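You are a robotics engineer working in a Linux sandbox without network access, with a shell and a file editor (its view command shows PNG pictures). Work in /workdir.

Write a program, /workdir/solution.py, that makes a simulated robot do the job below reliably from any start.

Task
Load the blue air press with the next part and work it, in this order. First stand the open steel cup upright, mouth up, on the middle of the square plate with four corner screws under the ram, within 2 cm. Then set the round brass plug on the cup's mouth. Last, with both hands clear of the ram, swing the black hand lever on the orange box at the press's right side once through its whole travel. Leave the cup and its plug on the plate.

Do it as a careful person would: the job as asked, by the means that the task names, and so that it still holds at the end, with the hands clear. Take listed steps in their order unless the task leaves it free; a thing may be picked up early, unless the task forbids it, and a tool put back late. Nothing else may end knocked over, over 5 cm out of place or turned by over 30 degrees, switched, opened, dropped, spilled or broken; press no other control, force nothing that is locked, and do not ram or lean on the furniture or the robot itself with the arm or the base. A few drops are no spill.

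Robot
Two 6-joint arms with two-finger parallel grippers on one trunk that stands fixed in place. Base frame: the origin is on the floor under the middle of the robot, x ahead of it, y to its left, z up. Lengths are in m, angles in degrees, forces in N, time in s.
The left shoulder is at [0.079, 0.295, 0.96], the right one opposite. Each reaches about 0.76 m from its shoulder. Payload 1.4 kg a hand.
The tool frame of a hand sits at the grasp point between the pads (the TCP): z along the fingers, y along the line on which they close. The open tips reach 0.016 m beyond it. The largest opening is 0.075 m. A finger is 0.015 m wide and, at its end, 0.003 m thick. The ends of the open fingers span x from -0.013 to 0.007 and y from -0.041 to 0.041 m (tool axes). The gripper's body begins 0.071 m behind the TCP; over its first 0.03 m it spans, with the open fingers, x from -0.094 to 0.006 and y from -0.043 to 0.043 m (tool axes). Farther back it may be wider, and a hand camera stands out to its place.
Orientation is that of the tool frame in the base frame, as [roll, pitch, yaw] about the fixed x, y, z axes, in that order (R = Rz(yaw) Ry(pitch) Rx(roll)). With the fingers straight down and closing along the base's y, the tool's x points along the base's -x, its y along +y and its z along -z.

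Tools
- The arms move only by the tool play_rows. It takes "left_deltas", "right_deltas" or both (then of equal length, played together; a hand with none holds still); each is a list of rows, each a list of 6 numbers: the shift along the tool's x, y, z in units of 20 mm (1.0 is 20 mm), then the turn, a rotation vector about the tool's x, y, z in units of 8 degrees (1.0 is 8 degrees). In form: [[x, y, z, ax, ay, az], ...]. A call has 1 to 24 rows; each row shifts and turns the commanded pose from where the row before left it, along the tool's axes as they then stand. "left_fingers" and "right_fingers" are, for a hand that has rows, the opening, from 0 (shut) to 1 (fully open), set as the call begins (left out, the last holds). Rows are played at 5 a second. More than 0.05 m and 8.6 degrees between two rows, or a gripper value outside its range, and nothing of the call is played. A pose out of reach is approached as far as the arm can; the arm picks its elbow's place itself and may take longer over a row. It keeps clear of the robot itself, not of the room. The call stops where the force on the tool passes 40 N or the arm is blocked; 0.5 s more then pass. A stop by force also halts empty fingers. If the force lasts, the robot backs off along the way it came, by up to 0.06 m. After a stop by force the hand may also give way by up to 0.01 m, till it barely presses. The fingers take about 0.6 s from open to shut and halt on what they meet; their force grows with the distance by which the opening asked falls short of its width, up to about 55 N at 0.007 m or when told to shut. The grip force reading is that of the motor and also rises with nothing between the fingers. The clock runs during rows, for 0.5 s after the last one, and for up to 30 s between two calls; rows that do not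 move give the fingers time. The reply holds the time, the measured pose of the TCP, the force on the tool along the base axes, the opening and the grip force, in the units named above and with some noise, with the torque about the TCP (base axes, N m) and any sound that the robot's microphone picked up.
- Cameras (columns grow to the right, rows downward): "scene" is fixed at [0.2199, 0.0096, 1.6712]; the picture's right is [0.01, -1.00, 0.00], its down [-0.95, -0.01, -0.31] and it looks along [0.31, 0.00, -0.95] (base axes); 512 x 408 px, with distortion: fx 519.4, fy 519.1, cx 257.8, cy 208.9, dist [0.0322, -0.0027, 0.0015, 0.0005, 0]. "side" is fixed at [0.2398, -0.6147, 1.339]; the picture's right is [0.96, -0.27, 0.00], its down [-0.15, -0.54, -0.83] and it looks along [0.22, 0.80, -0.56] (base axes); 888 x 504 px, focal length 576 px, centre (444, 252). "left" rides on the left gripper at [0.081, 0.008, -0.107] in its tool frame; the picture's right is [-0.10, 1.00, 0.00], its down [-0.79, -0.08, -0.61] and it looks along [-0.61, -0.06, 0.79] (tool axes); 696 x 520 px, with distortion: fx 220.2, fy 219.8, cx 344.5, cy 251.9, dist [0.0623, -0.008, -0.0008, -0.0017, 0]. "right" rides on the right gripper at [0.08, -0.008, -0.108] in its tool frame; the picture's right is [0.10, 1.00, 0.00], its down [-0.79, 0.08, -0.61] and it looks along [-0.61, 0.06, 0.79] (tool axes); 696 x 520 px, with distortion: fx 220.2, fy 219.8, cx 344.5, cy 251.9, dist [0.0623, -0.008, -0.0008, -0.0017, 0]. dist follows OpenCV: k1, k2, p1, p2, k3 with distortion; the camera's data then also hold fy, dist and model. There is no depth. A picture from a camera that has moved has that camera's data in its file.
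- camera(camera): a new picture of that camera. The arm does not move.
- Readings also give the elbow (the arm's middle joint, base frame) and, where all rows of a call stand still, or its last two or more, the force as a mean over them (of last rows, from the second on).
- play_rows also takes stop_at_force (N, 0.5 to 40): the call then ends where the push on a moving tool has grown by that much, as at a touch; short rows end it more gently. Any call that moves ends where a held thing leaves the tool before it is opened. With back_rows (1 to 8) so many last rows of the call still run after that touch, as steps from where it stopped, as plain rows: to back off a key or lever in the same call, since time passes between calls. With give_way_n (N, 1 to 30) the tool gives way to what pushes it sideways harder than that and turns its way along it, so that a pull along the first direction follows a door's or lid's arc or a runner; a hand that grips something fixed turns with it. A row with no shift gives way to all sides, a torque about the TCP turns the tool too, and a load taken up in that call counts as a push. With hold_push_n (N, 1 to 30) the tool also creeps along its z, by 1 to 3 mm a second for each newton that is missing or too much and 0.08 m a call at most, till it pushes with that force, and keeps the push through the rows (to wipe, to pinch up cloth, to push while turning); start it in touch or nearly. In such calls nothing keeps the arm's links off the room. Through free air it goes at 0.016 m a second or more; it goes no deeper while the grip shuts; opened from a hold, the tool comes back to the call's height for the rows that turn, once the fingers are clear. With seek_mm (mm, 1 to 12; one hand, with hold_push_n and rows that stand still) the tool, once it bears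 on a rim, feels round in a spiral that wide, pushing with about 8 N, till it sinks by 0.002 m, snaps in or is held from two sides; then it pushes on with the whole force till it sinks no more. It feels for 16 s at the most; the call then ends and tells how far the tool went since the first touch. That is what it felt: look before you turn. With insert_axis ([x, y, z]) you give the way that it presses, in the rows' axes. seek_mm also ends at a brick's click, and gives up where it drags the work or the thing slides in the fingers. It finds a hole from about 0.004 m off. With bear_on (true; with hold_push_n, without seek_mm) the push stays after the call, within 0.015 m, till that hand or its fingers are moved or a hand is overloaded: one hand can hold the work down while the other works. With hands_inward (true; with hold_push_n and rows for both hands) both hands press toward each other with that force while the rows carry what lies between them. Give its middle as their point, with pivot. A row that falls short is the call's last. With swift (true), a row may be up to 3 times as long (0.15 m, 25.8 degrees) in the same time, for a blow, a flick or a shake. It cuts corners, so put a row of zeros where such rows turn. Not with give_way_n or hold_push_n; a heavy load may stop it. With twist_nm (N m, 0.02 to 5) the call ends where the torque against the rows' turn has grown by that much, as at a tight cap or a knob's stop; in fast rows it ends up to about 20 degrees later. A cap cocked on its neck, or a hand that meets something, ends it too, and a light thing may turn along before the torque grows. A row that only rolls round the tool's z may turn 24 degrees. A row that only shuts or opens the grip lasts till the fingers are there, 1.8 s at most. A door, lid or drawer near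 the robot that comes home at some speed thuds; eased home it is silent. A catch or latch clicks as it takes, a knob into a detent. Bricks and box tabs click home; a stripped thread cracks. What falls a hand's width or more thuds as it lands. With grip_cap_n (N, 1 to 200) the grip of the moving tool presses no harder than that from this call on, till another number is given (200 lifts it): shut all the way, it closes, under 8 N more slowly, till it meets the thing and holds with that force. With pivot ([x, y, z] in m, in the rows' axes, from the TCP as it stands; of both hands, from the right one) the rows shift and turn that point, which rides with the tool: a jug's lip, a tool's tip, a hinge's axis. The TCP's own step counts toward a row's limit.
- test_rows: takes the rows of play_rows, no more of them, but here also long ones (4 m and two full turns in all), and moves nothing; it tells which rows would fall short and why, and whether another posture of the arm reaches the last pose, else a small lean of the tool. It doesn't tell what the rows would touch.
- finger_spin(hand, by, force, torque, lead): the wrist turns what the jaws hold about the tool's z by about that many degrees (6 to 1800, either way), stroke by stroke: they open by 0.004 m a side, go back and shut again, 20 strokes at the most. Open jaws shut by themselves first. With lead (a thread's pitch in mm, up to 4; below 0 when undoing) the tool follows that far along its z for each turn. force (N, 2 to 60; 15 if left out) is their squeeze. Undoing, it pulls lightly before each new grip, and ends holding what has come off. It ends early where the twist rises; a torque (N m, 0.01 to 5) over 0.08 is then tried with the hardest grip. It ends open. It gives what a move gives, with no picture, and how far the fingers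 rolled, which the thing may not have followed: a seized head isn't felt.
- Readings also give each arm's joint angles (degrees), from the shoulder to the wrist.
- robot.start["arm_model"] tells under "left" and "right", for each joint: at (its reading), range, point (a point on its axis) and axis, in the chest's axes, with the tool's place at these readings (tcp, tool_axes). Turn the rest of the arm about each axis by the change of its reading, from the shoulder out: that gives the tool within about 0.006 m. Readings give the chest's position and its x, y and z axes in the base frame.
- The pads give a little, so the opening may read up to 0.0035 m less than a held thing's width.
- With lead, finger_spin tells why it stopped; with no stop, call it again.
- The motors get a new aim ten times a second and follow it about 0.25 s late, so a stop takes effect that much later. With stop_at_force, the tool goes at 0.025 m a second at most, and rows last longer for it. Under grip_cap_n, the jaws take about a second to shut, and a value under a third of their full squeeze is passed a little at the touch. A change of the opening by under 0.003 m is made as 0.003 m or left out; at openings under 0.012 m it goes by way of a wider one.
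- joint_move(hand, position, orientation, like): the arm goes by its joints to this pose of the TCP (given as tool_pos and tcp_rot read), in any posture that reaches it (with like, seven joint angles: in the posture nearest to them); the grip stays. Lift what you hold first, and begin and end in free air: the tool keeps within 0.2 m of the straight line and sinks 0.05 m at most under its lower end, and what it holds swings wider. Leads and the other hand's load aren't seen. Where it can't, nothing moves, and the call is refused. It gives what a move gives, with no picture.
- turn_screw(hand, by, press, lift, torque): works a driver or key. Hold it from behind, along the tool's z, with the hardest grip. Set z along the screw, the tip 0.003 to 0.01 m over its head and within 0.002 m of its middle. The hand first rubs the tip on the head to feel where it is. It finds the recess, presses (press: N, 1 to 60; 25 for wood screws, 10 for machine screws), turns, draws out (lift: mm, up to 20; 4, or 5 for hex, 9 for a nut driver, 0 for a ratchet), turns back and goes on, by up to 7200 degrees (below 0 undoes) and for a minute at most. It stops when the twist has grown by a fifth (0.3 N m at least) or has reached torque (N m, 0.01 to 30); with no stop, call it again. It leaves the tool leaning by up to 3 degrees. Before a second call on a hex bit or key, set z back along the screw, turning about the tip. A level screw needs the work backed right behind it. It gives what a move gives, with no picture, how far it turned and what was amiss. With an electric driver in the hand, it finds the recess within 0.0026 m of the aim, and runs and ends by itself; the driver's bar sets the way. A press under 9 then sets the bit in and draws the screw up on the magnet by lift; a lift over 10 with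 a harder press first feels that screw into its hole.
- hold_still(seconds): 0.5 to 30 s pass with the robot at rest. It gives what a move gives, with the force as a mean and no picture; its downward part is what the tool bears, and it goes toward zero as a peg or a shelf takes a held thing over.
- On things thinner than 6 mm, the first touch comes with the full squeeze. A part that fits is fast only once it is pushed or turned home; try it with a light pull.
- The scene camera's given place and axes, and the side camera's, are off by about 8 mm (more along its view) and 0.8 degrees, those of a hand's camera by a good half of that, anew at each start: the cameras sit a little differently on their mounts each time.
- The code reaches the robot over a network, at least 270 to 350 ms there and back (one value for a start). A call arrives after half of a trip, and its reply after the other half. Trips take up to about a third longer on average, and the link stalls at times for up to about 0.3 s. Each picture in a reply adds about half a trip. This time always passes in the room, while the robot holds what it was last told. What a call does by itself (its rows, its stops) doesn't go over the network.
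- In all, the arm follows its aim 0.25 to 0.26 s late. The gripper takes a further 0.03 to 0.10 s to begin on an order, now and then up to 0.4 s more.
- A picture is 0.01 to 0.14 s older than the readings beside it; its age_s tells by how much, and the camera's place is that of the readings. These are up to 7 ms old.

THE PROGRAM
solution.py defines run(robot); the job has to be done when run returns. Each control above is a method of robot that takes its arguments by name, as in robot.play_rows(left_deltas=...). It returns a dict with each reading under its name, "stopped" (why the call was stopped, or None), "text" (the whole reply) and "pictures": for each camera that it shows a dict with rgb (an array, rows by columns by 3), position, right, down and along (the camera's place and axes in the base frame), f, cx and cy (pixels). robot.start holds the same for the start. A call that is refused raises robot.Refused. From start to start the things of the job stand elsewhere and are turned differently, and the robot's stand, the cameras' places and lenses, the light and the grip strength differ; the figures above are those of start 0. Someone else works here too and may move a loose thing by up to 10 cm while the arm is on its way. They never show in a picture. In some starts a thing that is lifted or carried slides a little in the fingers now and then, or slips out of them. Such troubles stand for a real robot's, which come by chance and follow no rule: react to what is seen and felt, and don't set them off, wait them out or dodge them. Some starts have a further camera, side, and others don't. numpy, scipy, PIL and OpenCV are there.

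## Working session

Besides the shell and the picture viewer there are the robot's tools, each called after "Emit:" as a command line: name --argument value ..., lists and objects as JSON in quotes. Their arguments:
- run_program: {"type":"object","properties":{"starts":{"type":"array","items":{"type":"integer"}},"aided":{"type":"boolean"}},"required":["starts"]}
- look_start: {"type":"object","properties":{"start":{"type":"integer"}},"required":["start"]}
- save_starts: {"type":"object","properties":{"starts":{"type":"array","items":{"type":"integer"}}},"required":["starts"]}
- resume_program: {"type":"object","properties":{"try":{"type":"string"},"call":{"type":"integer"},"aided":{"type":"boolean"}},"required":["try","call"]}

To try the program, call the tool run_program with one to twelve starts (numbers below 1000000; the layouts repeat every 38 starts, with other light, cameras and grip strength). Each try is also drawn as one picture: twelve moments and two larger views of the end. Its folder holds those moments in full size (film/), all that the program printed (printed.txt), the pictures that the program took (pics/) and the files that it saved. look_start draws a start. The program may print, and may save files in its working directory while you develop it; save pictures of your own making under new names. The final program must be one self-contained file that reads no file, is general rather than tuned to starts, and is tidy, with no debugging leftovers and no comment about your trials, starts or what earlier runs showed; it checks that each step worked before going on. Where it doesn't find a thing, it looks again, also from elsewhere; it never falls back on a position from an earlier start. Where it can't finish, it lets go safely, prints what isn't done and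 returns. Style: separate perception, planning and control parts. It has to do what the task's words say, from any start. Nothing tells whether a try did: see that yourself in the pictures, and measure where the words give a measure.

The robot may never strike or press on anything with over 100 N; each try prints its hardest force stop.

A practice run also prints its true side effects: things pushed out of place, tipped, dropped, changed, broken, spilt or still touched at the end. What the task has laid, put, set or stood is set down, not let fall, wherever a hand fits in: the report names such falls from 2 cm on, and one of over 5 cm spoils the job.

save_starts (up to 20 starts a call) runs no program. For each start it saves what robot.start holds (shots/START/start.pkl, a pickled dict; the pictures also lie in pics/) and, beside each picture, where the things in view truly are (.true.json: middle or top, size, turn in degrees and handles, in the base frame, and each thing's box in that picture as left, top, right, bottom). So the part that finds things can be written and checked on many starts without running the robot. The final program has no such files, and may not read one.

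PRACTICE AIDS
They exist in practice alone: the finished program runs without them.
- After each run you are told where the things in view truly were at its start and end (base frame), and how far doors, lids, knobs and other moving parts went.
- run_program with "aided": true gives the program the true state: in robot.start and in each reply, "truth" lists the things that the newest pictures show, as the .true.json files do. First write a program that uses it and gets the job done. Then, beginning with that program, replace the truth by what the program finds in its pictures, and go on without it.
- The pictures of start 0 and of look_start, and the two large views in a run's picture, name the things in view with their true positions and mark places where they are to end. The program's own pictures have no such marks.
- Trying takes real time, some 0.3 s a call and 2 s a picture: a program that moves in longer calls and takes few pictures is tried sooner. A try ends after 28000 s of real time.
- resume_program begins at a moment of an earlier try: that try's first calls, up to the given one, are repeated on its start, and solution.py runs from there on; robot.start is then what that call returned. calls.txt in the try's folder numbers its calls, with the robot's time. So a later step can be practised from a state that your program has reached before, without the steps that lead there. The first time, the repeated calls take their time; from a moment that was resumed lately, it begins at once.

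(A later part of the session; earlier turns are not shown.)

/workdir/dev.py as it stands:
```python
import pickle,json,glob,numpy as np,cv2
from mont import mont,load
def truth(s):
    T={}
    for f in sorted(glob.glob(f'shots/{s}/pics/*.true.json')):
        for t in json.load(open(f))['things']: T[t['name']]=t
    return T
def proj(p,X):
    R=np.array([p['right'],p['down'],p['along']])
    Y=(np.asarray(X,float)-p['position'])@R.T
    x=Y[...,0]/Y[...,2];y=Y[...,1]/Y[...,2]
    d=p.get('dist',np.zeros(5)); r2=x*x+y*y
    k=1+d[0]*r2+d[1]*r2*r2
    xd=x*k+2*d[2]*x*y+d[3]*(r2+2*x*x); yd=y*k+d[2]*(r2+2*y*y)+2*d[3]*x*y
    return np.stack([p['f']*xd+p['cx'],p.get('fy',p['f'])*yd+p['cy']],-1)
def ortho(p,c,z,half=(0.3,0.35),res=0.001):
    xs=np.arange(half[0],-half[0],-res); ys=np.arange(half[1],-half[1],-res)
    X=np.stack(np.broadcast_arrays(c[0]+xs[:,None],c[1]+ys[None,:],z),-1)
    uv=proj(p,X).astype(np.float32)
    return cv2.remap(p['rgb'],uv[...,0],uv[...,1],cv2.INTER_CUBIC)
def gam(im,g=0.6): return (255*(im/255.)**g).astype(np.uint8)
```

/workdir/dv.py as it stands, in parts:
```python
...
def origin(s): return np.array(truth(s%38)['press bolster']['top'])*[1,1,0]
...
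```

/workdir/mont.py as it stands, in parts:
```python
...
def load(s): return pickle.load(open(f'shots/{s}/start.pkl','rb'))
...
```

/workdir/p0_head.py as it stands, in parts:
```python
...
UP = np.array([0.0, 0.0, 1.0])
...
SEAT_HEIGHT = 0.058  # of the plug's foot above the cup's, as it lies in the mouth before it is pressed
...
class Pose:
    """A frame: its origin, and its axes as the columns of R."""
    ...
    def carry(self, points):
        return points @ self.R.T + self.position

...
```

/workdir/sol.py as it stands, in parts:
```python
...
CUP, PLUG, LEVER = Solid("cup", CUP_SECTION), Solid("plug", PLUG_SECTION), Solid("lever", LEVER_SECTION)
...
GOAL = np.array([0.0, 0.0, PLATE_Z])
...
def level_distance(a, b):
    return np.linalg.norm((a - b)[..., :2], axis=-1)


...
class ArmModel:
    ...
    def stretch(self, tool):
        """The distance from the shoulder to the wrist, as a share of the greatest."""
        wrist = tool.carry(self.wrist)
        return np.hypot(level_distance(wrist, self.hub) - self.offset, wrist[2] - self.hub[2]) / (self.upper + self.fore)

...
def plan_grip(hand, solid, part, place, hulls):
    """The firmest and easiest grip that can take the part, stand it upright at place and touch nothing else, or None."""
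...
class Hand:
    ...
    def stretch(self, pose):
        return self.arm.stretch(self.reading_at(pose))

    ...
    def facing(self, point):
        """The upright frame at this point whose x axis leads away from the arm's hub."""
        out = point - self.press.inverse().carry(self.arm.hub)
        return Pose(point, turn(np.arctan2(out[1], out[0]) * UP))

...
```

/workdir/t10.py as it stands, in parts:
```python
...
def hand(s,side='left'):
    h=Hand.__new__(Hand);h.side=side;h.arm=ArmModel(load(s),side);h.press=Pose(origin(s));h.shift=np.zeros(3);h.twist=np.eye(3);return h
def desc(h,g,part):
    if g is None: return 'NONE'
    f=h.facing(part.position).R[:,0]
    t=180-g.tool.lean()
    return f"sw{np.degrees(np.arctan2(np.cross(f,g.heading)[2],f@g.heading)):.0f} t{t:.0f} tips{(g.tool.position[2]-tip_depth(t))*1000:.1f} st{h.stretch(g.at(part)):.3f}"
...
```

```bash
cd /workdir; cat runs/016_start15/trace.txt | cut -c1-190 | head -230
```

```text
1 t4.1 l at [ 279.7  329.1 1000.8] tilt 19.4 F [2.7 1.7 3. ] gap 74.9 0.1 
2 t8.3 r at [ 280.1 -328.8  999.6] tilt 19.4 F [3.  0.8 1.9] gap 74.9 0.0 
3 press [640.9   8.6   0. ] 0.6906834374374856
4 t13.5 l at [-233.7  183.4 1026.2] tilt 41.8 F [-3.5  1.7 -2.5] gap 74.9 0.0 
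5    look l at [-251.9  191.6 1034.3] shift [-18.5   8.5   8.6] twist [ 1.8 -2.  -2.5] sh 0.77
5        cup [-108.5  199.   780. ] lean 0.3 sh 0.84 err [ 1.4 -0.   1.9] true tilt 0
5        plug [-110.8  199.3  835.8] lean 11.9 sh 0.24 err [-133.1   26.2   55.6] true tilt 0
5        plug [ 21.9 172.9 778.3] lean 0.2 sh 0.66 err [ 1.9 -0.1 -1.7] true tilt 0
5 hue [0.5, 0.59, 0.65]
5 grip -9.0 51.0 [ 0.   0.  42.2]
6 t21.3 l at [-174.2  207.6  919. ] tilt 52.1 F [-1.2 -0.6  2.1] gap 74.9 0.0 
7    look l at [-175.5  205.2  919.1] shift [-20.1   6.5   8.9] twist [ 2.  -1.5 -2.5] sh 0.74
7        cup [-109.3  199.3  780.8] lean 0.3 sh 0.83 err [0.9 0.3 2.7] true tilt 0
8 t24.4 l at [-154.3  207.2  862.7] tilt 51.2 F [-3.   0.   0.7] gap 74.9 0.1 
9    look l at [-155.1  206.2  863. ] shift [-21.5   5.8   9.6] twist [ 2.2 -1.3 -2.4] sh 0.75
9        cup [-110.6  198.8  782. ] lean 0.6 sh 0.83 err [-0.3 -0.2  3.9] true tilt 0
10 t27.2 l at [-139.8  203.4  833.9] tilt 50.5 F [-4.   0.7  1.4] gap 74.9 0.1 
11 t28.6 l at [-132.5  202.4  837. ] tilt 51.2 F [-4.4  0.7  1.3] gap 74.9 0.0 
12    look l at [-132.6  201.6  835.9] shift [-22.1   5.1   8.9] twist [ 2.2 -1.2 -2.3] sh 0.74
12        cup [-111.3  198.9  782.4] lean 0.3 sh 0.76 err [-1.1 -0.1  4.3] true tilt 0
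13 t31.3 l at [-112.6  199.5  825.3] tilt 51.2 F [-5.9  0.9  1.7] gap 74.9 0.1 
14    look l at [-111.4  199.3  824. ] shift [-21.6   4.7   8. ] twist [ 2.1 -1.6 -2.4] sh 0.66
14        cup [-110.7  199.1  781.7] lean 0.6 sh 0.72 err [-0.4 -0.   3.6] true tilt 0
15 t34.4 l at [-111.9  199.3  824.4] tilt 51.6 F [-3.1  0.4  2. ] gap 68.9 57.0 
16 t38.7 l at [-112.6  198.9  851.5] tilt 50.7 F [ -0.6   0.3 -11.7] gap 68.6 55.7 
17    look l at [-112.7  200.2  847.8] shift [-22.2   6.1   4.6] twist [ 2.3 -1.2 -2.5] sh 0.65
17       held cup [-114.4  200.3  804.2] lean 4.3 sh 0.67 err [ 0.9 -0.4  2. ] true tilt 1
18 t55.8 l at [ -2.5   0.8 841.9] tilt 53.6 F [-5.2  2.9  0.1] gap 67.5 49.6 
19    look l at [ -4.4   3.  841.7] shift [-24.7   8.4   4.7] twist [ 1.7 -1.1 -2.2] sh 0.42
19       held cup [ -4.5   2.5 797.2] lean 0.6 sh 0.73 err [-0.2  3.4  3.1] true tilt 2
20 t59.3 l at [ -1.6   1.6 845.7] tilt 54.8 F [-0.9  0.7 -0. ] gap 74.9 0.0 
21 t62.7 l at [-41.6  21.3 922.7] tilt 55.7 F [ 6.7 -2.9 -0.7] gap 74.9 0.1 
22 t67.0 l at [-229.8  178.7 1036.5] tilt 42.3 F [ 3.4 -1.5  1.5] gap 74.9 0.2 
23    look l at [-224.   177.1 1039.7] shift [-19.5   6.7   8.2] twist [ 1.9 -2.1 -2.8] sh 0.79
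23        cup [ -1.9  -3.4 794.2] lean 0.2 sh 0.85 err [ 3.1 -1.5  1.1] true tilt 0
23        plug [ -4.1  -5.4 851.1] lean 8.1 sh 0.34 err [ -22.5 -178.5   71. ] true tilt 0
23 hue [-0.06, -0.03, -0.0]
23        plug [ 22.1 173.1 778.2] lean 0.1 sh 0.67 err [ 2.1  0.1 -1.8] true tilt 0
23 hue [0.53, 0.58, 0.65]
23 grip -10.0 51.0 [-4.   0.  26.7]
24 t73.8 l at [-20.  179.1 892.7] tilt 50.2 F [-8.3  1.3 -0.2] gap 74.9 0.1 
25 t75.2 l at [ -7.9 178.4 894.2] tilt 51.1 F [-8.2  1.6 -0.5] gap 74.9 0.0 
26    look l at [-12.  174.2 891.7] shift [-24.2   2.5   6.1] twist [ 1.8 -2.  -2.2] sh 0.63
26        plug [ 17.7 173.7 779.6] lean 0.5 sh 0.74 err [-2.3  0.8 -0.4] true tilt 0
26 hue [0.52, 0.56, 0.62]
27 t78.1 l at [  1.6 176.7 834.6] tilt 49.9 F [-8.6  0.9  1.2] gap 74.9 0.1 
28 t79.5 l at [ 10.3 175.3 840.5] tilt 51.0 F [-8.4  1.4  0.9] gap 74.9 0.2 
29 t81.0 l at [  8.1 175.4 837.2] tilt 50.7 F [ 4.3 -0.8  0.2] gap 74.9 0.1 
30    look l at [  5.6 174.9 836.3] shift [-27.1   2.1   5.7] twist [ 2.1 -1.9 -1.7] sh 0.62
30        plug [ 14.  173.6 780.1] lean 0.6 sh 0.77 err [-6.1  0.7  0.1] true tilt 0
30 hue [0.39, 0.45, 0.5]
31 t83.7 l at [  6.  175.4 807.3] tilt 50.1 F [-6.8  0.7  1.9] gap 74.9 0.1 
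32 t85.1 l at [ 13.1 174.2 808.8] tilt 50.8 F [-9.4  1.4  1.4] gap 74.9 0.0 
33 t86.5 l at [ 11.3 174.4 806.2] tilt 50.6 F [ 4.2 -0.8  0.3] gap 74.9 0.1 
34    look l at [ 19.  174.4 804.9] shift [-20.2   2.2   4.9] twist [ 2.2 -1.8 -2.6] sh 0.77
34        plug [ 20.8 174.  779.7] lean 0.8 sh 0.78 err [ 0.6  1.1 -0.3] true tilt 0
34 hue [0.17, 0.24, 0.4]
35 t89.5 l at [ 18.1 174.2 805.2] tilt 50.4 F [-2.3  0.1  0.6] gap 60.5 56.8 
36 t93.0 l at [ 11.6 175.2 826.8] tilt 48.9 F [ 2.5 -0.6 -6.9] gap 60.5 56.8 
37    look l at [ 10.  175.2 824.9] shift [-22.3   2.3   3.3] twist [ 2.2 -1.3 -2.4] sh 0.67
37       held plug [ 10.6 174.7 800.5] lean 0.2 sh 0.72 err [-1.4 -0.2  1.5] true tilt 2
38 t97.8 l at [ -0.3  -2.5 920.9] tilt 51.6 F [-12.1   5.8  -6.6] gap 60.2 55.3 
39    look l at [ -1.   -1.1 919.5] shift [-23.9   3.4   1.8] twist [ 1.7 -1.9 -2.6] sh 0.64
39       held plug [  0.2  -1.8 891. ] lean 1.3 sh 0.71 err [ 0.   2.3 -0.1] true tilt 1
39        cup [ -4.3  -0.8 795.1] lean 0.3 sh 0.74 err [0.8 1.4 2. ] true tilt 0
40 t101.2 l at [ -6.2   0.3 883.1] tilt 51.4 F [12.4 -6.  -3.2] gap 60.2 54.8 
41 t102.6 l at [ -6.7   0.2 884. ] tilt 51.2 F [-6.5  3.4 -7.1] gap 60.2 54.7 
42 t104.0 l at [ -2.7  -1.4 900.2] tilt 52.4 F [-6.9  3.2 -6.1] gap 60.2 55.0 
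43 t105.5 l at [ -4.5  -1.2 893.8] tilt 52.0 F [ 9.  -3.9 -3.6] gap 60.2 55.0 
44    look l at [ -3.2  -0.3 893.1] shift [-23.4   4.6   1.4] twist [ 1.6 -1.8 -2.7] sh 0.57
44       held plug [ -1.8  -1.  864.5] lean 0.6 sh 0.74 err [1.1 2.1 0.5] true tilt 0
44        cup [ -3.9  -0.6 794.9] lean 0.3 sh 0.64 err [1.2 1.5 1.8] true tilt 0
45 t108.3 l at [ -6.8   1.1 883.4] tilt 51.1 F [13.4 -6.6 -4.1] gap 60.2 55.4 
46 t109.7 l at [ -5.9  -0.  888.1] tilt 51.4 F [-5.2  2.9 -6.7] gap 60.2 55.2 
47    look l at [ -6.1   0.7 887. ] shift [-24.1   5.4   0.5] twist [ 1.5 -1.9 -2.4] sh 0.57
47       held plug [ -4.9  -0.1 858.4] lean 0.3 sh 0.77 err [ 0.   1.9 -0.6] true tilt 1
47        cup [ -4.7  -1.  794.3] lean 0.5 sh 0.60 err [0.4 1.4 1.2] true tilt 0
48 t115.3 l at [ -7.9   1.5 880.1] tilt 51.1 F [-7.5  3.8 -3.1] gap 60.2 55.4 
49    look l at [ -6.8   0.9 881.8] shift [-23.5   5.1   2.5] twist [ 1.3 -2.2 -2.3] sh 0.55
49       held plug [ -6.    0.4 853.2] lean 0.1 sh 0.61 err [-1.   1.4 -0.8] true tilt 1
49        cup [ -4.9  -0.9 795. ] lean 0.6 sh 0.62 err [-0.   1.4  1.9] true tilt 0
50 t118.7 l at [ -7.4   1.  882. ] tilt 51.2 F [-8.5  4.5 -3.3] gap 60.2 54.9 
51 t120.1 l at [ -7.2   0.7 882.1] tilt 50.7 F [-10.8   5.8  -2.9] gap 60.2 55.4 
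52 t121.5 l at [ -7.    0.4 882.1] tilt 50.3 F [-13.    7.   -2.2] gap 60.2 55.0 
53 t122.9 l at [ -6.9   0.1 882. ] tilt 49.9 F [-9.7  5.1 -1.8] gap 60.2 55.4 
54 t124.3 l at [ -6.7  -0.  882. ] tilt 49.7 F [-9.   4.9 -1.2] gap 60.2 54.9 
55    look l at [ -6.    0.5 881.7] shift [-23.5   5.6   2.6] twist [ 1.3 -2.1 -2.4] sh 0.57
55       held plug [ -5.7   0.6 853.1] lean 1.6 sh 0.67 err [-0.4  2.4 -0.9] true tilt 3
55        cup [ -4.9  -0.8 795.2] lean 0.8 sh 0.62 err [-0.1  1.7  2.1] true tilt 0
56 t127.0 l at [ -6.4   0.3 882.1] tilt 49.3 F [-8.1  4.5 -0.8] gap 60.2 54.9 
57 t128.4 l at [ -6.    0.3 882. ] tilt 48.9 F [-9.3  5.5 -0.2] gap 60.2 55.3 
58 t129.8 l at [ -6.    0.2 882.1] tilt 48.5 F [-2.7  2.9  0.6] gap 60.2 55.1 
59 t131.3 l at [ -6.4   0.2 881.7] tilt 48.2 F [-7.9  5.   1.4] gap 60.2 55.1 
60 t132.7 l at [ -6.3   0.2 881.7] tilt 48.2 F [-5.5  3.8  1.5] gap 60.2 54.9 
61    look l at [ -5.4   0.1 881.2] shift [-23.    6.    2.5] twist [ 1.3 -2.1 -2.4] sh 0.58
61       held plug [ -5.4   0.4 852.5] lean 3.0 sh 0.72 err [ 0.1  2.1 -0.5] true tilt 4
61        cup [ -4.6  -0.7 794.8] lean 0.8 sh 0.62 err [0.2 1.6 1.7] true tilt 0
62 t135.7 l at [ -5.9   0.5 881.4] tilt 48.2 F [-5.7  3.5  1.4] gap 60.2 54.9 
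63 t136.7 l at [ -5.9   0.5 881.4] tilt 48.2 F [-4.9  4.4  1.7] gap 60.2 55.3 
64    look l at [ -4.7  -0.5 881.3] shift [-22.4   5.5   2.8] twist [ 1.3 -2.  -2.4] sh 0.51
64        cup [  11.6 -102.8  798.8] lean 34.2 sh 0.50 err [  15.6 -118.7    0.2] true tilt 0
65 t152.9 l at [ 12.  161.  807.3] tilt 51.4 F [-10.2   2.7   1.8] gap 60.2 55.2 
66 t155.0 l at [ 15.3 160.8 809.9] tilt 52.3 F [-5.2  0.9  1.2] gap 74.9 0.1 
67 t158.4 l at [-34.6 172.2 879.8] tilt 53.0 F [ 6.1 -1.4 -1.4] gap 74.9 0.1 
67 SETBACK the left arm could not reach its aim
68 t160.2 l at [-34.6 172.2 879.8] tilt 53.0 F [ 5.  -1.4 -1.3] gap 74.9 0.0 
69 t163.6 l at [-88.9 183.9 958.3] tilt 53.1 F [ 5.9 -1.6  0.3] gap 74.9 0.1 
70 t166.7 l at [-237.3  184.9 1017.7] tilt 41.6 F [ 0.8 -0.  -0.8] gap 74.9 0.1 
71    look l at [-233.5  188.1 1021.3] shift [-19.2   8.6   6.9] twist [ 1.8 -2.3 -2.6] sh 0.81
71        cup [  2.9  22.7 794.3] lean 0.2 sh 0.83 err [ 2.8 -1.3  1.2] true tilt 0
71        plug [  2.8  22.8 852.1] lean 6.3 sh 0.32 err [ -12.8 -136.3   72. ] true tilt 0
71 hue [-0.07, -0.05, -0.0]
71        plug [ 17.9 158.2 778.4] lean 0.3 sh 0.65 err [ 1.9  0.2 -1.6] true tilt 0
71 hue [0.53, 0.58, 0.64]
71 grip -23.0 53.0 [ 0.   0.  41.9]
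72 t173.2 l at [-59.5  48.3 952. ] tilt 53.3 F [-7.   3.6 -1. ] gap 74.9 0.0 
73 t174.7 l at [-56.6  48.3 943.4] tilt 54.2 F [ 0.2 -0.7  2.7] gap 74.9 0.1 
74    look l at [-59.8  42.9 941.7] shift [-23.3   3.3   5.5] twist [ 1.7 -2.1 -2.1] sh 0.75
74        cup [  1.1  23.2 794.3] lean 0.2 sh 0.69 err [ 1.1 -0.9  1.2] true tilt 0
75 t177.8 l at [-40.7  39.7 871.2] tilt 53.1 F [-6.1  2.2  1.2] gap 74.9 0.1 
76    look l at [-40.7  38.4 870.3] shift [-23.9   2.4   4.9] twist [ 1.7 -1.9 -2.4] sh 0.67
76        cup [  0.6  24.  794.8] lean 0.7 sh 0.74 err [ 0.9 -0.3  1.7] true tilt 0
77 t180.5 l at [-18.3  32.  852.8] tilt 53.7 F [-8.5  3.5 -0. ] gap 74.9 0.0 
78 t181.9 l at [-21.1  33.4 847.1] tilt 53.2 F [ 3.2 -1.9  0.7] gap 74.9 0.1 
79    look l at [-20.5  33.  846.3] shift [-24.    2.1   4.4] twist [ 1.7 -2.1 -2.4] sh 0.62
79        cup [  0.5  24.  795.3] lean 0.1 sh 0.79 err [ 0.6 -0.   2.2] true tilt 0
80 t184.7 l at [  0.6  24.2 845.1] tilt 54.0 F [-9.7  3.7  0.5] gap 74.9 0.0 
81 t186.1 l at [  0.9  23.9 840. ] tilt 53.7 F [-2.9  0.8  1.5] gap 74.9 0.1 
82    look l at [  1.6  24.1 839.2] shift [-24.2   2.4   3.7] twist [ 1.6 -2.  -2.6] sh 0.61
82        cup [ -0.   24.7 794.6] lean 0.6 sh 0.76 err [0.4 0.7 1.5] true tilt 0
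83 t189.2 l at [  0.8  24.  839. ] tilt 53.6 F [-3.8  1.4  1.3] gap 67.5 56.9 
84 t194.2 l at [-17.7  31.5 840.1] tilt 50.3 F [-1.9  1.4 -0.9] gap 67.2 56.0 stopped in row 18 (left hand): the arm was blocked; the commanded pose is now the measured one
84 SETBACK the left arm was stopped in row 18 (left hand): the arm was blocked
85 t196.2 l at [-15.2  30.2 842.3] tilt 51.2 F [-1.8  0.6 -0.5] gap 74.9 0.1 
86 t199.6 l at [-55.8  48.  924.9] tilt 53.0 F [ 6.8 -2.8 -0.5] gap 74.9 0.0 
87 t202.6 l at [-176.2    3.7 1021.3] tilt 41.1 F [-1.4  1.8 -3.2] gap 74.9 0.1 
88    look l at [-172.6    6.3 1022.6] shift [-21.    5.4   5.1] twist [ 1.2 -2.3 -2.5] sh 0.76
88        cup [-17.2  31.6 793.5] lean 0.3 sh 0.77 err [ 1.8 -0.2  0.4] true tilt 0
88        plug [-19.4  30.  848.4] lean 10.3 sh 0.25 err [ -33.4 -127.7   68.2] true tilt 0
88        plug [ 13.  158.2 780.3] lean 0.1 sh 0.75 err [-3.   0.3  0.3] true tilt 0
88 hue [0.53, 0.56, 0.59]
88 grip -23.0 53.0 [ 0.   0.  41.9]
89 t208.7 l at [-80.   55.8 944.6] tilt 54.4 F [-2.7  0.6  1.4] gap 74.9 0.1 
90    look l at [-81.8  52.8 944.7] shift [-23.7   2.3   5.6] twist [ 1.7 -2.2 -2.4] sh 0.74
90        cup [-17.5  31.7 794.1] lean 0.1 sh 0.71 err [ 1.5 -0.4  1. ] true tilt 0
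91 t211.8 l at [-59.9  50.6 872.4] tilt 53.3 F [-7.4  2.3  0.9] gap 74.9 0.1 
92    look l at [-60.   51.3 871.1] shift [-24.4   2.9   4.8] twist [ 1.7 -2.  -2.5] sh 0.71
92        cup [-19.2  32.3 794.4] lean 0.4 sh 0.76 err [0.  0.1 1.3] true tilt 0
93 t214.5 l at [-41.6  43.1 849.4] tilt 53.1 F [-8.   3.4  1.2] gap 74.9 0.1 
94    look l at [-41.1  42.8 848.6] shift [-24.6   2.8   4.1] twist [ 1.7 -2.1 -2.5] sh 0.70
94        cup [-19.2  32.3 794.5] lean 0.1 sh 0.79 err [-0.1  0.2  1.4] true tilt 0
95 t217.2 l at [-15.1  31.1 842.4] tilt 54.3 F [-8.8  3.4  0.8] gap 74.9 0.0 
96 t218.7 l at [-18.9  31.9 835.8] tilt 53.7 F [ 4.8 -2.   0.3] gap 74.9 0.0 
97    look l at [-18.3  32.7 835.2] shift [-24.5   3.9   3.7] twist [ 1.7 -2.  -2.5] sh 0.62
97        cup [-19.8  32.9 794.8] lean 0.5 sh 0.79 err [-0.5  0.8  1.7] true tilt 0
98 t221.8 l at [-19.2  32.9 834.9] tilt 53.5 F [ 1.7 -0.7  0.9] gap 67.5 56.8 
99 t226.2 l at [-27.5  35.2 844.1] tilt 52.5 F [  9.2  -3.4 -13.2] gap 67.5 56.7 
100    look l at [-28.   36.6 839.2] shift [-25.9   5.   -0.4] twist [ 2.  -1.6 -2.6] sh 0.68
100       held cup [-30.4  37.6 799.1] lean 2.9 sh 0.79 err [ 0.  -0.2  2. ] true tilt 2
101 t236.0 l at [ -5.7   2.  833.3] tilt 51.8 F [-1.4  0.9 -0.3] gap 67.5 57.6 
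102    look l at [ -3.3   1.4 835.8] shift [-24.2   4.5   2.8] twist [ 1.7 -1.7 -2.3] sh 0.49
102       held cup [ -6.2   2.4 795.4] lean 4.1 sh 0.65 err [0.8 0.4 1.2] true tilt 1
103 t239.5 l at [  5.3  -2.1 848.1] tilt 54.8 F [-4.   2.  -0.9] gap 74.9 0.1 
104 t242.9 l at [-36.6  17.7 927.3] tilt 55.9 F [ 5.9 -2.4 -0.7] gap 74.9 0.0 
105 t247.1 l at [-233.2  179.8 1026.1] tilt 43.1 F [ 4.  -2.1  1.8] gap 74.9 0.1 
106    look l at [-228.3  181.8 1030.7] shift [-19.8   6.5   7.4] twist [ 1.9 -2.2 -2.7] sh 0.77
106        cup [ -1.4  -1.1 794.2] lean 0.1 sh 0.90 err [ 2.6 -2.1  1.1] true tilt 0
106        plug [ -3.3  -4.2 852.2] lean 7.3 sh 0.39 err [ -18.  -161.7   72.1] true tilt 0
106 hue [-0.05, -0.04, -0.0]
106        plug [ 18.2 157.5 777.8] lean 0.2 sh 0.70 err [ 2.2 -0.5 -2.2] true tilt 0
106 hue [0.56, 0.58, 0.65]
106 grip -11.0 51.0 [-4.   0.  26.7]
107 t253.8 l at [-14.9 162.3 903.2] tilt 50.2 F [-3.7  0.5  0.3] gap 74.9 0.2 
108 t255.2 l at [-12.3 164.  898.8] tilt 50.7 F [ 2.5 -1.   2.8] gap 74.9 0.2 
109    look l at [-12.1 159.3 897.6] shift [-20.5   1.8   6.6] twist [ 2.1 -1.7 -2.6] sh 0.69
109        plug [ 16.9 158.  779.7] lean 0.3 sh 0.72 err [ 0.9  0.1 -0.3] true tilt 0
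109 hue [0.55, 0.58, 0.63]
110 t258.2 l at [  3.9 159.8 836.2] tilt 49.4 F [-7.   1.2  1.3] gap 74.9 0.1 
111    look l at [  3.9 159.6 834.7] shift [-21.1   1.4   5.4] twist [ 2.1 -1.7 -2.5] sh 0.70
111        plug [ 16.4 157.7 779.9] lean 0.4 sh 0.72 err [ 0.3 -0.3 -0.1] true tilt 0
111 hue [0.37, 0.43, 0.5]
112 t260.9 l at [ 12.7 157.8 804.7] tilt 49.2 F [-10.4   1.6   1.8] gap 74.9 0.1 
113    look l at [ 13.3 157.3 804.7] shift [-21.3   1.    5.4] twist [ 2.1 -1.7 -2.6] sh 0.76
113        plug [ 15.4 157.7 780.4] lean 0.5 sh 0.74 err [-0.7 -0.2  0.4] true tilt 0
113 hue [0.19, 0.24, 0.38]
114 t264.0 l at [ 14.6 157.5 806. ] tilt 49.6 F [-4.3  0.6  1.3] gap 60.5 56.7 
115 t267.4 l at [  7.  159.2 826.7] tilt 48.1 F [-0.9  1.1 -7.8] gap 60.5 57.1 
116    look l at [  6.8 159.7 824.1] shift [-21.9   1.6   3.3] twist [ 2.2 -1.4 -2.6] sh 0.73
116       held plug [  6.5 159.5 798.8] lean 1.0 sh 0.72 err [-0.3  0.4  0.8] true tilt 2
117 t272.4 l at [ -3.2   1.2 925.6] tilt 51.5 F [-8.9  4.2 -5.8] gap 60.5 58.0 
118    look l at [ -4.4   3.4 924. ] shift [-23.7   4.1   2.1] twist [ 1.6 -1.9 -2.6] sh 0.65
118       held plug [ -3.7   2.7 898.7] lean 3.1 sh 0.74 err [-0.3  1.9 -0.3] true tilt 2
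118        cup [ -4.1   2.2 795.1] lean 0.2 sh 0.76 err [0.  1.2 2. ] true tilt 0
119 t275.9 l at [ -4.3   3.5 890.7] tilt 49.9 F [-13.3   6.3  -5.4] gap 60.5 57.4 
120    look l at [ -3.2   3.3 890.3] shift [-23.2   4.    1.9] twist [ 1.6 -1.9 -2.8] sh 0.60
120       held plug [ -3.    2.7 864.9] lean 0.9 sh 0.76 err [ 0.9  1.8 -0.1] true tilt 1
120        cup [ -3.1   1.6 794.8] lean 0.3 sh 0.63 err [0.9 0.7 1.7] true tilt 0
121 t281.9 l at [ -1.2   1.  879.2] tilt 49.6 F [ 1.1 -0.5  2.6] gap 60.5 57.1 
122    look l at [ -1.1   1.3 879.9] shift [-23.5   4.2   3. ] twist [ 1.3 -2.3 -2.4] sh 0.55
122       held plug [ -0.9   1.2 854.5] lean 1.2 sh 0.79 err [-1.1  2.3 -0.5] true tilt 1
122        cup [ -4.2   1.5 794.8] lean 0.5 sh 0.59 err [-0.4  0.8  1.7] true tilt 0
123 t284.7 l at [ -2.    0.9 880. ] tilt 50.7 F [-1.4  0.9  1.2] gap 60.5 57.3 
124 t286.1 l at [ -2.4   1.5 879.8] tilt 51.1 F [ 8.6 -3.7  2.1] gap 60.5 57.2 
125 t287.6 l at [ -2.7   1.4 879.6] tilt 51.7 F [ 9.5 -4.1  1.8] gap 60.5 57.0 
126 t289.0 l at [ -2.9   1.6 879.5] tilt 52.1 F [ 9.1 -4.1  1.1] gap 60.5 57.1 
127 t290.4 l at [ -3.2   1.1 879.5] tilt 52.4 F [10.5 -4.5  0.9] gap 60.5 56.9 
128    look l at [ -1.8   1.8 879.3] shift [-22.9   4.8   3.1] twist [ 1.4 -2.3 -2.3] sh 0.52
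128       held plug [ -0.4   0.9 854. ] lean 3.6 sh 0.62 err [-0.1  1.2 -0. ] true tilt 3
128        cup [ -4.8   2.  794.5] lean 0.5 sh 0.60 err [-0.6  1.   1.4] true tilt 0
129 t294.0 l at [ -5.7   2.6 878.6] tilt 52.5 F [10.1 -4.2 -0.2] gap 60.5 56.9 
130    look l at [ -5.    2.6 878.3] shift [-22.8   4.9   3. ] twist [ 1.3 -2.2 -2.2] sh 0.54
130       held plug [ -5.8   2.7 853. ] lean 3.5 sh 0.65 err [-2.4  2.   0. ] true tilt 3
130        cup [ -4.    1.4 795. ] lean 0.5 sh 0.64 err [-0.1  0.6  1.9] true tilt 0
131 t297.5 l at [ -5.6   2.6 878.6] tilt 52.6 F [-6.   3.4 -2.9] gap 60.5 57.3 
132 t298.9 l at [ -5.5   2.5 878.7] tilt 52.1 F [-8.   4.8 -2.6] gap 60.5 56.6 
133 t300.3 l at [ -5.2   2.4 878.8] tilt 51.3 F [-8.7  4.8 -1.4] gap 60.5 57.1 
134 t301.7 l at [ -5.1   2.3 878.8] tilt 50.8 F [-9.5  5.6 -0.5] gap 60.5 57.2 
135 t303.1 l at [ -4.9   2.2 878.6] tilt 50.3 F [-11.4   6.   -0.5] gap 60.5 56.8 
136 t305.0 l at [ -3.    0.6 879.4] tilt 50.6 F [-8.8  4.9 -0.3] gap 74.9 0.1 
137 t308.4 l at [-50.2  20.6 945.2] tilt 50.1 F [ 9.  -3.9  0.8] gap 74.9 0.1 
138 t312.4 l at [-233.6  179.1 1026.7] tilt 42.8 F [ 1.9 -1.2 -0.3] gap 74.9 0.0 
139    look l at [-230.1  180.5 1031.1] shift [-19.6   6.5   7.9] twist [ 1.9 -2.2 -2.8] sh 0.79
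139        cup [ -1.   -1.3 794.2] lean 0.2 sh 0.65 err [ 2.9 -2.3  1.1] true tilt 0
139        plug [ -0.1  -2.9 852.4] lean 2.0 sh 0.65 err [ 4.  -3.6 -1.6] true tilt 2
139 hue [0.43, 0.5, 0.61]
139        plug [113.6 -89.  794.9] lean 0.0 sh 0.57 err [117.6 -90.  -59.1] true tilt 2
139 hue [0.38, 0.44, 0.51]
140 t319.3 l at [-39.4  20.7 943.7] tilt 42.3 F [-1.6  0.9  0.8] gap 74.9 0.0 
141    look l at [-39.9  17.8 939.9] shift [-20.5   3.5   4. ] twist [ 1.4 -2.1 -2.5] sh 0.70
141        plug [ -2.2  -0.2 851.8] lean 2.2 sh 0.79 err [ 1.4 -1.2 -2.2] true tilt 2
```

```bash
cd /workdir; cat dv.py; cat > q.py <<'EOF'
import pickle,sys,numpy as np
np.set_printoptions(precision=2,suppress=True,linewidth=200)
L=pickle.load(open(f'runs/{sys.argv[1]}/log.pkl','rb'))
for n in range(int(sys.argv[2]),int(sys.argv[3])+1):
    name,kw,r=L[n]
    if name=='camera': continue
    print(n,name,len(kw.get('left_deltas',[])),r['left_tool_pos'],r['left_tcp_rot'],r['left_joint angles'],r['left_ft_force'],r['stopped'],[l for l in r['text'].split('\n') if 'reach' in l])
EOF
python3 q.py 016_start15 52 104; python3 -c "
from dv import *
s=load(15);m=s['arm_model']['left']
for k in m: print(k,np.round(np.array(m[k]),3).tolist())
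"
```

```text
from sol import *
from dev import load,truth,mont,gam
import pickle,time,sys
np.set_printoptions(precision=4,suppress=True,linewidth=200)
def draw(v,P,col=(255,0,0),z=2,flip=False,crop=None,g=0.7,im=None):
    if im is None: im=cv2.resize(gam(v.rgb,g),None,fx=z,fy=z,interpolation=cv2.INTER_CUBIC)
    for u in v.project(P):
        if abs(u).max()<2000: cv2.circle(im,tuple(int(a) for a in ((u+.5)*z*16-8)),16,col,-1,cv2.LINE_AA,4)
    if crop is not None: im=im[max(0,int(crop[1]*z)):int(crop[3]*z),max(0,int(crop[0]*z)):int(crop[2]*z)]
    return im[::-1,::-1].copy() if flip else im
def zoom(v,c,P,half=50,z=5,txt=''):
    u=np.clip(v.project(c),half,np.array(v.rgb.shape[1::-1])-half-1);x0,y0=(u-half).round().astype(int);cr=(x0,y0,x0+2*half,y0+2*half)
    im=draw(v,P,z=z,flip=True,crop=cr,g=0.6);cv2.putText(im,txt,(5,20),0,0.6,(255,255,0),2);return im
def zpart(v,so,p,half=50,z=5,txt=''):
    return zoom(v,p.carry(UP*so.height/2),p.carry(part_outline(so,p,v.in_frame(p)).points),half,z,txt)
def pose(r,c): return Pose(r[c+'_tool_pos'],Rotation.from_euler('xyz',r[c+'_tcp_rot'],degrees=True).as_matrix())
def origin(s): return np.array(truth(s%38)['press bolster']['top'])*[1,1,0]
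def nominal(s,c):
    st=load(s);return View(st['pictures'][c]).in_frame(pose(st,c)).camera
52 play_rows 3 [0.6574, 0.0035, 0.8796] [-177.0, 48.8, 157.5] [26.2, 66.9, 0.0, 35.2, 29.1, 89.8, 2.4] [-9.1, 5.4, -1.4] None []
53 play_rows 3 [0.6575, 0.0032, 0.8795] [-177.1, 48.4, 157.5] [26.2, 67.7, 0.0, 33.4, 30.4, 89.8, 2.4] [-7.6, 4.8, -1.6] None []
54 play_rows 3 [0.6577, 0.0031, 0.8795] [-177.1, 48.2, 157.5] [26.2, 68.5, 0.0, 31.8, 31.5, 89.9, 2.4] [-7.6, 4.3, -2.5] None []
56 play_rows 3 [0.6579, 0.0029, 0.8795] [-177.1, 47.9, 157.4] [26.2, 69.3, 0.0, 29.9, 32.8, 89.9, 2.5] [-7.1, 4.0, -1.8] None []
57 play_rows 3 [0.6583, 0.0029, 0.8794] [-177.2, 47.5, 157.4] [26.2, 71.2, 0.0, 26.0, 35.3, 89.9, 2.5] [-5.7, 3.7, 0.8] None []
58 play_rows 3 [0.6583, 0.0028, 0.8795] [-177.3, 47.1, 157.4] [26.3, 72.6, 0.0, 22.9, 37.3, 89.9, 2.5] [-1.9, 1.8, 0.6] None []
59 play_rows 3 [0.6579, 0.0028, 0.8791] [-177.4, 46.8, 157.3] [26.3, 74.1, 0.0, 19.9, 39.2, 90.0, 2.5] [-5.5, 4.5, 1.9] None []
60 play_rows 3 [0.658, 0.0028, 0.8791] [-177.4, 46.8, 157.3] [26.3, 74.1, 0.0, 19.9, 39.2, 90.0, 2.5] [-5.7, 3.3, 1.2] None []
62 play_rows 3 [0.6579, 0.0027, 0.8789] [-177.4, 46.7, 157.3] [26.3, 74.5, 0.0, 18.9, 39.7, 90.1, 2.5] [-6.1, 2.7, 0.9] None []
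63 play_rows 3 [0.6579, 0.0027, 0.8789] [-177.4, 46.7, 157.3] [26.3, 74.6, 0.0, 18.9, 39.7, 90.1, 2.5] [-4.9, 4.4, 1.7] None ['left hand out of reach, approached as far as the arm can: row 1 (row 1: the arm is stretched; short by 0.004 m and 0.0 degrees)']
65 play_rows 16 [0.6787, 0.1634, 0.8045] [-176.1, 49.5, 173.8] [12.4, 59.5, 0.0, 67.7, 3.2, 90.7, 4.0] [-8.2, 2.0, 0.7] None []
66 play_rows 5 [0.6819, 0.1631, 0.8071] [-175.9, 50.4, 173.9] [12.3, 59.5, 0.0, 67.7, 2.3, 90.7, 4.0] [-5.1, 1.4, 0.2] None []
67 play_rows 13 [0.6323, 0.1755, 0.877] [-175.7, 51.1, 174.1] [12.2, 41.0, 0.0, 85.4, 2.3, 90.6, 3.9] [5.2, -1.0, -1.3] None []
68 play_rows 5 [0.6323, 0.1755, 0.877] [-175.7, 51.1, 174.1] [12.2, 41.0, 0.0, 85.4, 2.3, 90.6, 3.9] [3.9, -0.6, -0.9] None []
69 play_rows 13 [0.5783, 0.1884, 0.9555] [-175.7, 51.2, 174.2] [12.0, 23.5, 0.0, 94.5, 10.6, 90.5, 3.9] [5.7, -1.2, 0.3] None []
70 play_rows 11 [0.4299, 0.1926, 1.0149] [-178.1, 39.9, 167.0] [15.9, -1.6, 0.0, 104.6, 37.0, 90.1, 2.3] [1.1, 0.3, -1.4] None []
72 play_rows 15 [0.6015, 0.0492, 0.9451] [-177.1, 51.8, 160.1] [24.9, 38.9, 0.0, 73.4, 15.9, 91.1, 3.1] [-5.7, 2.7, -0.4] None []
73 play_rows 3 [0.6044, 0.0491, 0.9365] [-177.1, 52.7, 160.2] [24.8, 39.3, 0.0, 75.3, 12.7, 91.1, 3.1] [0.2, 0.0, 1.8] None []
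75 play_rows 6 [0.6244, 0.0453, 0.8657] [-177.5, 51.7, 160.0] [24.4, 49.2, 0.0, 73.9, 5.2, 90.9, 2.7] [-5.3, 2.4, 0.5] None []
77 play_rows 4 [0.6472, 0.0381, 0.8479] [-177.4, 52.5, 160.1] [24.0, 56.2, 0.0, 65.7, 5.6, 90.6, 2.5] [-7.3, 2.5, 1.4] None []
78 play_rows 3 [0.6444, 0.0396, 0.8422] [-177.4, 52.0, 160.1] [24.0, 56.1, 0.0, 66.8, 5.0, 90.6, 2.5] [1.6, -0.8, 0.0] None []
80 play_rows 4 [0.666, 0.0302, 0.8407] [-177.3, 52.7, 160.1] [24.0, 62.4, 0.0, 55.3, 9.6, 90.6, 2.5] [-6.8, 3.2, 0.0] None []
81 play_rows 3 [0.6663, 0.0299, 0.8356] [-177.4, 52.4, 160.1] [24.0, 63.1, 0.0, 54.9, 9.5, 90.6, 2.5] [-3.2, 2.2, 0.4] None []
83 play_rows 5 [0.6664, 0.0297, 0.8353] [-177.1, 52.3, 160.1] [23.9, 63.3, 0.0, 54.6, 9.7, 90.4, 2.5] [-3.3, 0.8, 1.5] None []
84 play_rows 18 [0.648, 0.0376, 0.8364] [-177.0, 49.0, 160.3] [23.9, 59.7, 0.0, 59.3, 12.0, 90.2, 2.8] [-1.9, 1.4, -0.9] stopped in row 18 (left hand): the arm was blocked; the commanded pose is now the measured one []
85 play_rows 5 [0.6505, 0.0362, 0.8386] [-177.0, 49.9, 160.3] [24.0, 59.7, 0.0, 59.3, 11.1, 90.3, 2.7] [-1.3, 0.3, 0.2] None []
86 play_rows 13 [0.6103, 0.0549, 0.9212] [-176.8, 51.7, 160.5] [23.9, 41.3, 0.0, 74.8, 12.1, 90.2, 2.7] [5.0, -2.4, -0.3] None []
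87 play_rows 11 [0.489, 0.0131, 1.0176] [-177.8, 40.2, 149.0] [33.4, 28.2, 0.0, 67.1, 44.4, 89.4, 1.9] [-0.5, 0.3, -3.0] None []
89 play_rows 10 [0.5831, 0.0602, 0.9395] [-176.2, 52.7, 160.1] [24.3, 33.5, 0.0, 84.1, 9.6, 89.7, 2.7] [-1.5, 0.9, 1.8] None []
91 play_rows 6 [0.6057, 0.0577, 0.8668] [-176.2, 51.8, 160.7] [23.6, 44.1, 0.0, 83.0, 1.0, 89.6, 2.7] [-5.2, 1.2, 1.1] None []
93 play_rows 4 [0.6246, 0.0491, 0.8446] [-176.2, 51.8, 160.7] [23.7, 50.7, 0.0, 76.3, 1.1, 89.7, 2.7] [-5.9, 1.3, 1.1] None []
95 play_rows 4 [0.651, 0.0366, 0.8383] [-176.1, 52.9, 160.7] [23.8, 57.8, 0.0, 65.1, 4.2, 89.7, 2.7] [-7.1, 2.0, 1.2] None []
96 play_rows 3 [0.6472, 0.0375, 0.8317] [-176.2, 52.3, 160.6] [23.8, 57.7, 0.0, 66.5, 3.4, 89.7, 2.7] [2.0, -1.0, 0.3] None []
98 play_rows 5 [0.6469, 0.0375, 0.8312] [-175.9, 52.2, 160.9] [23.8, 57.7, 0.0, 66.6, 3.4, 89.6, 2.9] [1.7, -1.1, -0.3] None []
99 play_rows 18 [0.6387, 0.04, 0.8404] [-176.0, 51.2, 160.7] [23.9, 55.3, 0.0, 68.3, 5.1, 89.6, 2.9] [9.2, -3.4, -13.2] None []
101 play_rows 11 [0.6611, 0.0051, 0.8337] [-175.8, 51.1, 159.1] [25.8, 66.5, 0.0, 48.0, 14.3, 89.6, 3.1] [-1.8, 1.9, -1.7] None []
103 play_rows 5 [0.6703, 0.0013, 0.8453] [-175.4, 53.9, 159.4] [25.8, 66.5, 0.0, 47.1, 12.3, 89.6, 3.1] [-1.2, 0.3, -0.4] None []
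104 play_rows 13 [0.6288, 0.022, 0.9245] [-175.2, 55.0, 159.5] [25.7, 46.8, 0.0, 66.7, 11.3, 89.5, 3.0] [5.8, -2.3, -0.8] None []
at [-38.53, 4.21, 0.0, 96.9, 78.44, 90.55, -38.37]
range [[-148.0, 173.0], [-88.0, 118.0], [0.0, 0.0], [2.0, 175.0], [-88.0, 88.0], [2.0, 178.0], [-118.0, 118.0]]
point [[0.06, 0.3, -0.041], [0.076, 0.312, 0.0], [0.076, 0.312, 0.0], [0.091, 0.324, 0.263], [0.288, 0.482, 0.275], [0.319, 0.506, 0.201], [0.288, 0.482, 0.166]]
axis [[0.0, 0.0, -1.0], [-0.623, 0.782, 0.0], [0.0, 0.0, 0.0], [-0.623, 0.782, 0.0], [-0.623, 0.782, 0.0], [0.782, 0.623, 0.008], [-0.0, -0.012, 1.0]]Traceback (most recent call last):
    return bound(*args, **kwds)
numpy._core._exceptions._UFuncOutputCastingError: Cannot cast ufunc 'multiply' output from dtype('float64') to dtype('bool') with casting rule 'same_kind'

During handling of the above exception, another exception occurred:

Traceback (most recent call last):
  File "<string>", line 4, in <module>
    for k in m: print(k,np.round(np.array(m[k]),3).tolist())
                        ~~~~~~~~^^^^^^^^^^^^^^^^^^
numpy._core._exceptions._UFuncOutputCastingError: Cannot cast ufunc 'multiply' output from dtype('float64') to dtype('bool') with casting rule 'same_kind'
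```

```bash
cd /workdir; python3 - <<'EOF'
from t10 import *
for s in range(38):
    T=truth(s);O=origin(s);h=hand(s)
    cup=Pose(np.array(T['steel housing']['centre'])-O-0.03*UP);plug=Pose(np.array(T['brass end plug']['centre'])-O-0.011*UP)
    g=plan_grip(h,CUP,cup,GOAL,[plug.carry(PLUG.hull)]);c=Pose(GOAL)
    g2=plan_grip(h,PLUG,plug,GOAL+SEAT_HEIGHT*UP,[c.carry(CUP.hull)])
    sg=h.stretch(h.facing(GOAL)@g.tool);sp=h.stretch(h.facing(GOAL+SEAT_HEIGHT*UP)@g2.tool)
    print(s,O[:2]*1000,'d %.0f'%(1000*level_distance(O,h.arm.hub)),cup.position[:2]*1000,plug.position[:2]*1000,desc(h,g,cup),'%.3f'%sg,desc(h,g2,plug),'%.3f'%sp,sep=' | ')
EOF
```

```text
0 | [610.  55.] | d 602 | [-134.   83.] | [ 20. 184.] | sw0 t35 tips28.0 st0.650 | 0.950 | sw0 t37 tips6.0 st0.862 | 0.945
1 | [660. 105.] | d 631 | [-138.  179.] | [ 20. 182.] | sw0 t41 tips28.0 st0.631 | 0.957 | sw0 t43 tips6.0 st0.906 | 0.951
2 | [560.   5.] | d 581 | [-98. 186.] | [ 20. 184.] | sw0 t35 tips28.0 st0.595 | 0.910 | sw0 t35 tips6.0 st0.798 | 0.922
3 | [610.  55.] | d 602 | [-120.   57.] | [ 20. 183.] | sw0 t35 tips28.0 st0.693 | 0.950 | sw0 t37 tips6.0 st0.862 | 0.945
4 | [660.  55.] | d 648 | [-126.  184.] | [ 20. 160.] | sw0 t45 tips28.0 st0.630 | 0.960 | sw0 t47 tips6.0 st0.888 | 0.952
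5 | [610. 105.] | d 584 | [-132.    5.] | [ 20. 187.] | sw0 t35 tips28.0 st0.674 | 0.916 | sw0 t35 tips6.0 st0.871 | 0.927
6 | [560.   5.] | d 581 | [-98. 182.] | [ 20. 180.] | sw0 t35 tips28.0 st0.595 | 0.909 | sw0 t35 tips6.0 st0.798 | 0.921
7 | [560.  55.] | d 557 | [-121.  145.] | [  2. 142.] | sw0 t35 tips28.0 st0.548 | 0.864 | sw0 t35 tips16.3 st0.761 | 0.881
8 | [610. 105.] | d 583 | [-135.  182.] | [  0. 142.] | sw0 t35 tips28.0 st0.592 | 0.915 | sw0 t35 tips16.3 st0.839 | 0.931
9 | [610.  55.] | d 602 | [-101.  195.] | [ 20. 183.] | sw0 t35 tips28.0 st0.660 | 0.950 | sw0 t37 tips6.0 st0.861 | 0.945
10 | [610.  55.] | d 602 | [-116.  200.] | [ 20. 163.] | sw0 t35 tips28.0 st0.631 | 0.950 | sw0 t37 tips6.0 st0.866 | 0.945
11 | [560.  55.] | d 557 | [-104.  186.] | [ 20. 168.] | sw0 t35 tips28.0 st0.563 | 0.864 | sw0 t35 tips6.0 st0.785 | 0.877
12 | [610. 105.] | d 583 | [-120.   23.] | [ 20. 187.] | sw0 t35 tips28.0 st0.682 | 0.916 | sw0 t35 tips6.0 st0.871 | 0.927
13 | [560.   5.] | d 581 | [-115.  196.] | [ 20. 191.] | sw0 t35 tips28.0 st0.559 | 0.910 | sw0 t35 tips6.0 st0.795 | 0.921
14 | [610.  55.] | d 602 | [-75. 205.] | [ 20. 187.] | sw0 t35 tips28.0 st0.707 | 0.950 | sw0 t37 tips6.0 st0.861 | 0.945
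15 | [660.   5.] | d 669 | [-110.  199.] | [ 20. 173.] | sw0 t51 tips28.0 st0.626 | 0.955 | sw0 t49 tips6.0 st0.885 | 0.975
16 | [660. 105.] | d 631 | [-108.  206.] | [ 20. 169.] | sw0 t41 tips28.0 st0.688 | 0.958 | sw0 t43 tips6.0 st0.907 | 0.951
17 | [610.   5.] | d 624 | [-86. 182.] | [ 20. 175.] | sw0 t39 tips28.0 st0.676 | 0.960 | sw0 t41 tips6.0 st0.848 | 0.954
18 | [560. 105.] | d 537 | [-133.  146.] | [  0. 142.] | sw0 t35 tips28.0 st0.509 | 0.827 | sw0 t35 tips16.3 st0.744 | 0.845
19 | [560.  55.] | d 557 | [-138.  218.] | [ 20. 164.] | sw0 t35 tips28.0 st0.496 | 0.865 | sw0 t35 tips6.0 st0.787 | 0.878
20 | [610.   5.] | d 624 | [-134.  155.] | [ 20. 177.] | sw0 t39 tips28.0 st0.603 | 0.959 | sw0 t41 tips6.0 st0.847 | 0.953
21 | [560.   5.] | d 580 | [-78. 172.] | [ 20. 185.] | sw0 t35 tips28.0 st0.636 | 0.908 | sw0 t35 tips6.0 st0.796 | 0.920
22 | [660.  55.] | d 648 | [-138.  154.] | [ 20. 185.] | sw0 t45 tips28.0 st0.616 | 0.959 | sw0 t47 tips6.0 st0.882 | 0.952
23 | [610.   5.] | d 624 | [-101.  164.] | [ 20. 170.] | sw0 t39 tips28.0 st0.657 | 0.960 | sw0 t41 tips6.0 st0.850 | 0.954
24 | [610.  55.] | d 602 | [-69. 146.] | [ 20. 190.] | sw0 t35 tips28.0 st0.734 | 0.950 | sw0 t37 tips6.0 st0.860 | 0.945
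25 | [660.  55.] | d 648 | [-83. 162.] | [ 20. 190.] | sw0 t45 tips28.0 st0.717 | 0.960 | sw0 t47 tips6.0 st0.881 | 0.952
26 | [610.   5.] | d 624 | [-130.  127.] | [ 20. 183.] | sw0 t39 tips28.0 st0.628 | 0.960 | sw0 t41 tips6.0 st0.845 | 0.953
27 | [560. 105.] | d 537 | [-130.  180.] | [ 20. 189.] | sw0 t35 tips28.0 st0.509 | 0.827 | sw0 t35 tips6.0 st0.776 | 0.841
28 | [610.  55.] | d 602 | [-122.  151.] | [  6. 142.] | sw0 t35 tips28.0 st0.635 | 0.951 | sw0 t37 tips16.3 st0.848 | 0.949
29 | [660. 105.] | d 631 | [-131.   81.] | [  8. 142.] | sw0 t41 tips28.0 st0.669 | 0.957 | sw0 t43 tips16.3 st0.887 | 0.953
30 | [560.  55.] | d 557 | [-88. 177.] | [ 20. 173.] | sw0 t35 tips28.0 st0.596 | 0.865 | sw0 t35 tips6.0 st0.785 | 0.877
31 | [610. 105.] | d 584 | [-120.   50.] | [ 20. 186.] | sw0 t35 tips28.0 st0.663 | 0.914 | sw0 t35 tips6.0 st0.870 | 0.926
32 | [610. 105.] | d 584 | [-96. 191.] | [ 20. 170.] | sw0 t35 tips28.0 st0.665 | 0.916 | sw0 t35 tips6.0 st0.872 | 0.927
33 | [560.  55.] | d 557 | [-120.  168.] | [ 20. 182.] | sw0 t35 tips28.0 st0.541 | 0.865 | sw0 t35 tips6.0 st0.783 | 0.878
34 | [560. 105.] | d 537 | [-67. 182.] | [ 20. 178.] | sw0 t35 tips28.0 st0.625 | 0.827 | sw0 t35 tips6.0 st0.776 | 0.840
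35 | [560. 105.] | d 537 | [-128.  127.] | [ 20. 182.] | sw0 t35 tips28.0 st0.524 | 0.827 | sw0 t35 tips6.0 st0.776 | 0.841
36 | [610.   5.] | d 624 | [-91. 155.] | [ 20. 184.] | sw0 t39 tips28.0 st0.680 | 0.960 | sw0 t41 tips6.0 st0.844 | 0.953
37 | [610.  55.] | d 602 | [-134.  103.] | [ 20. 177.] | sw0 t35 tips28.0 st0.637 | 0.950 | sw0 t37 tips6.0 st0.862 | 0.945
```

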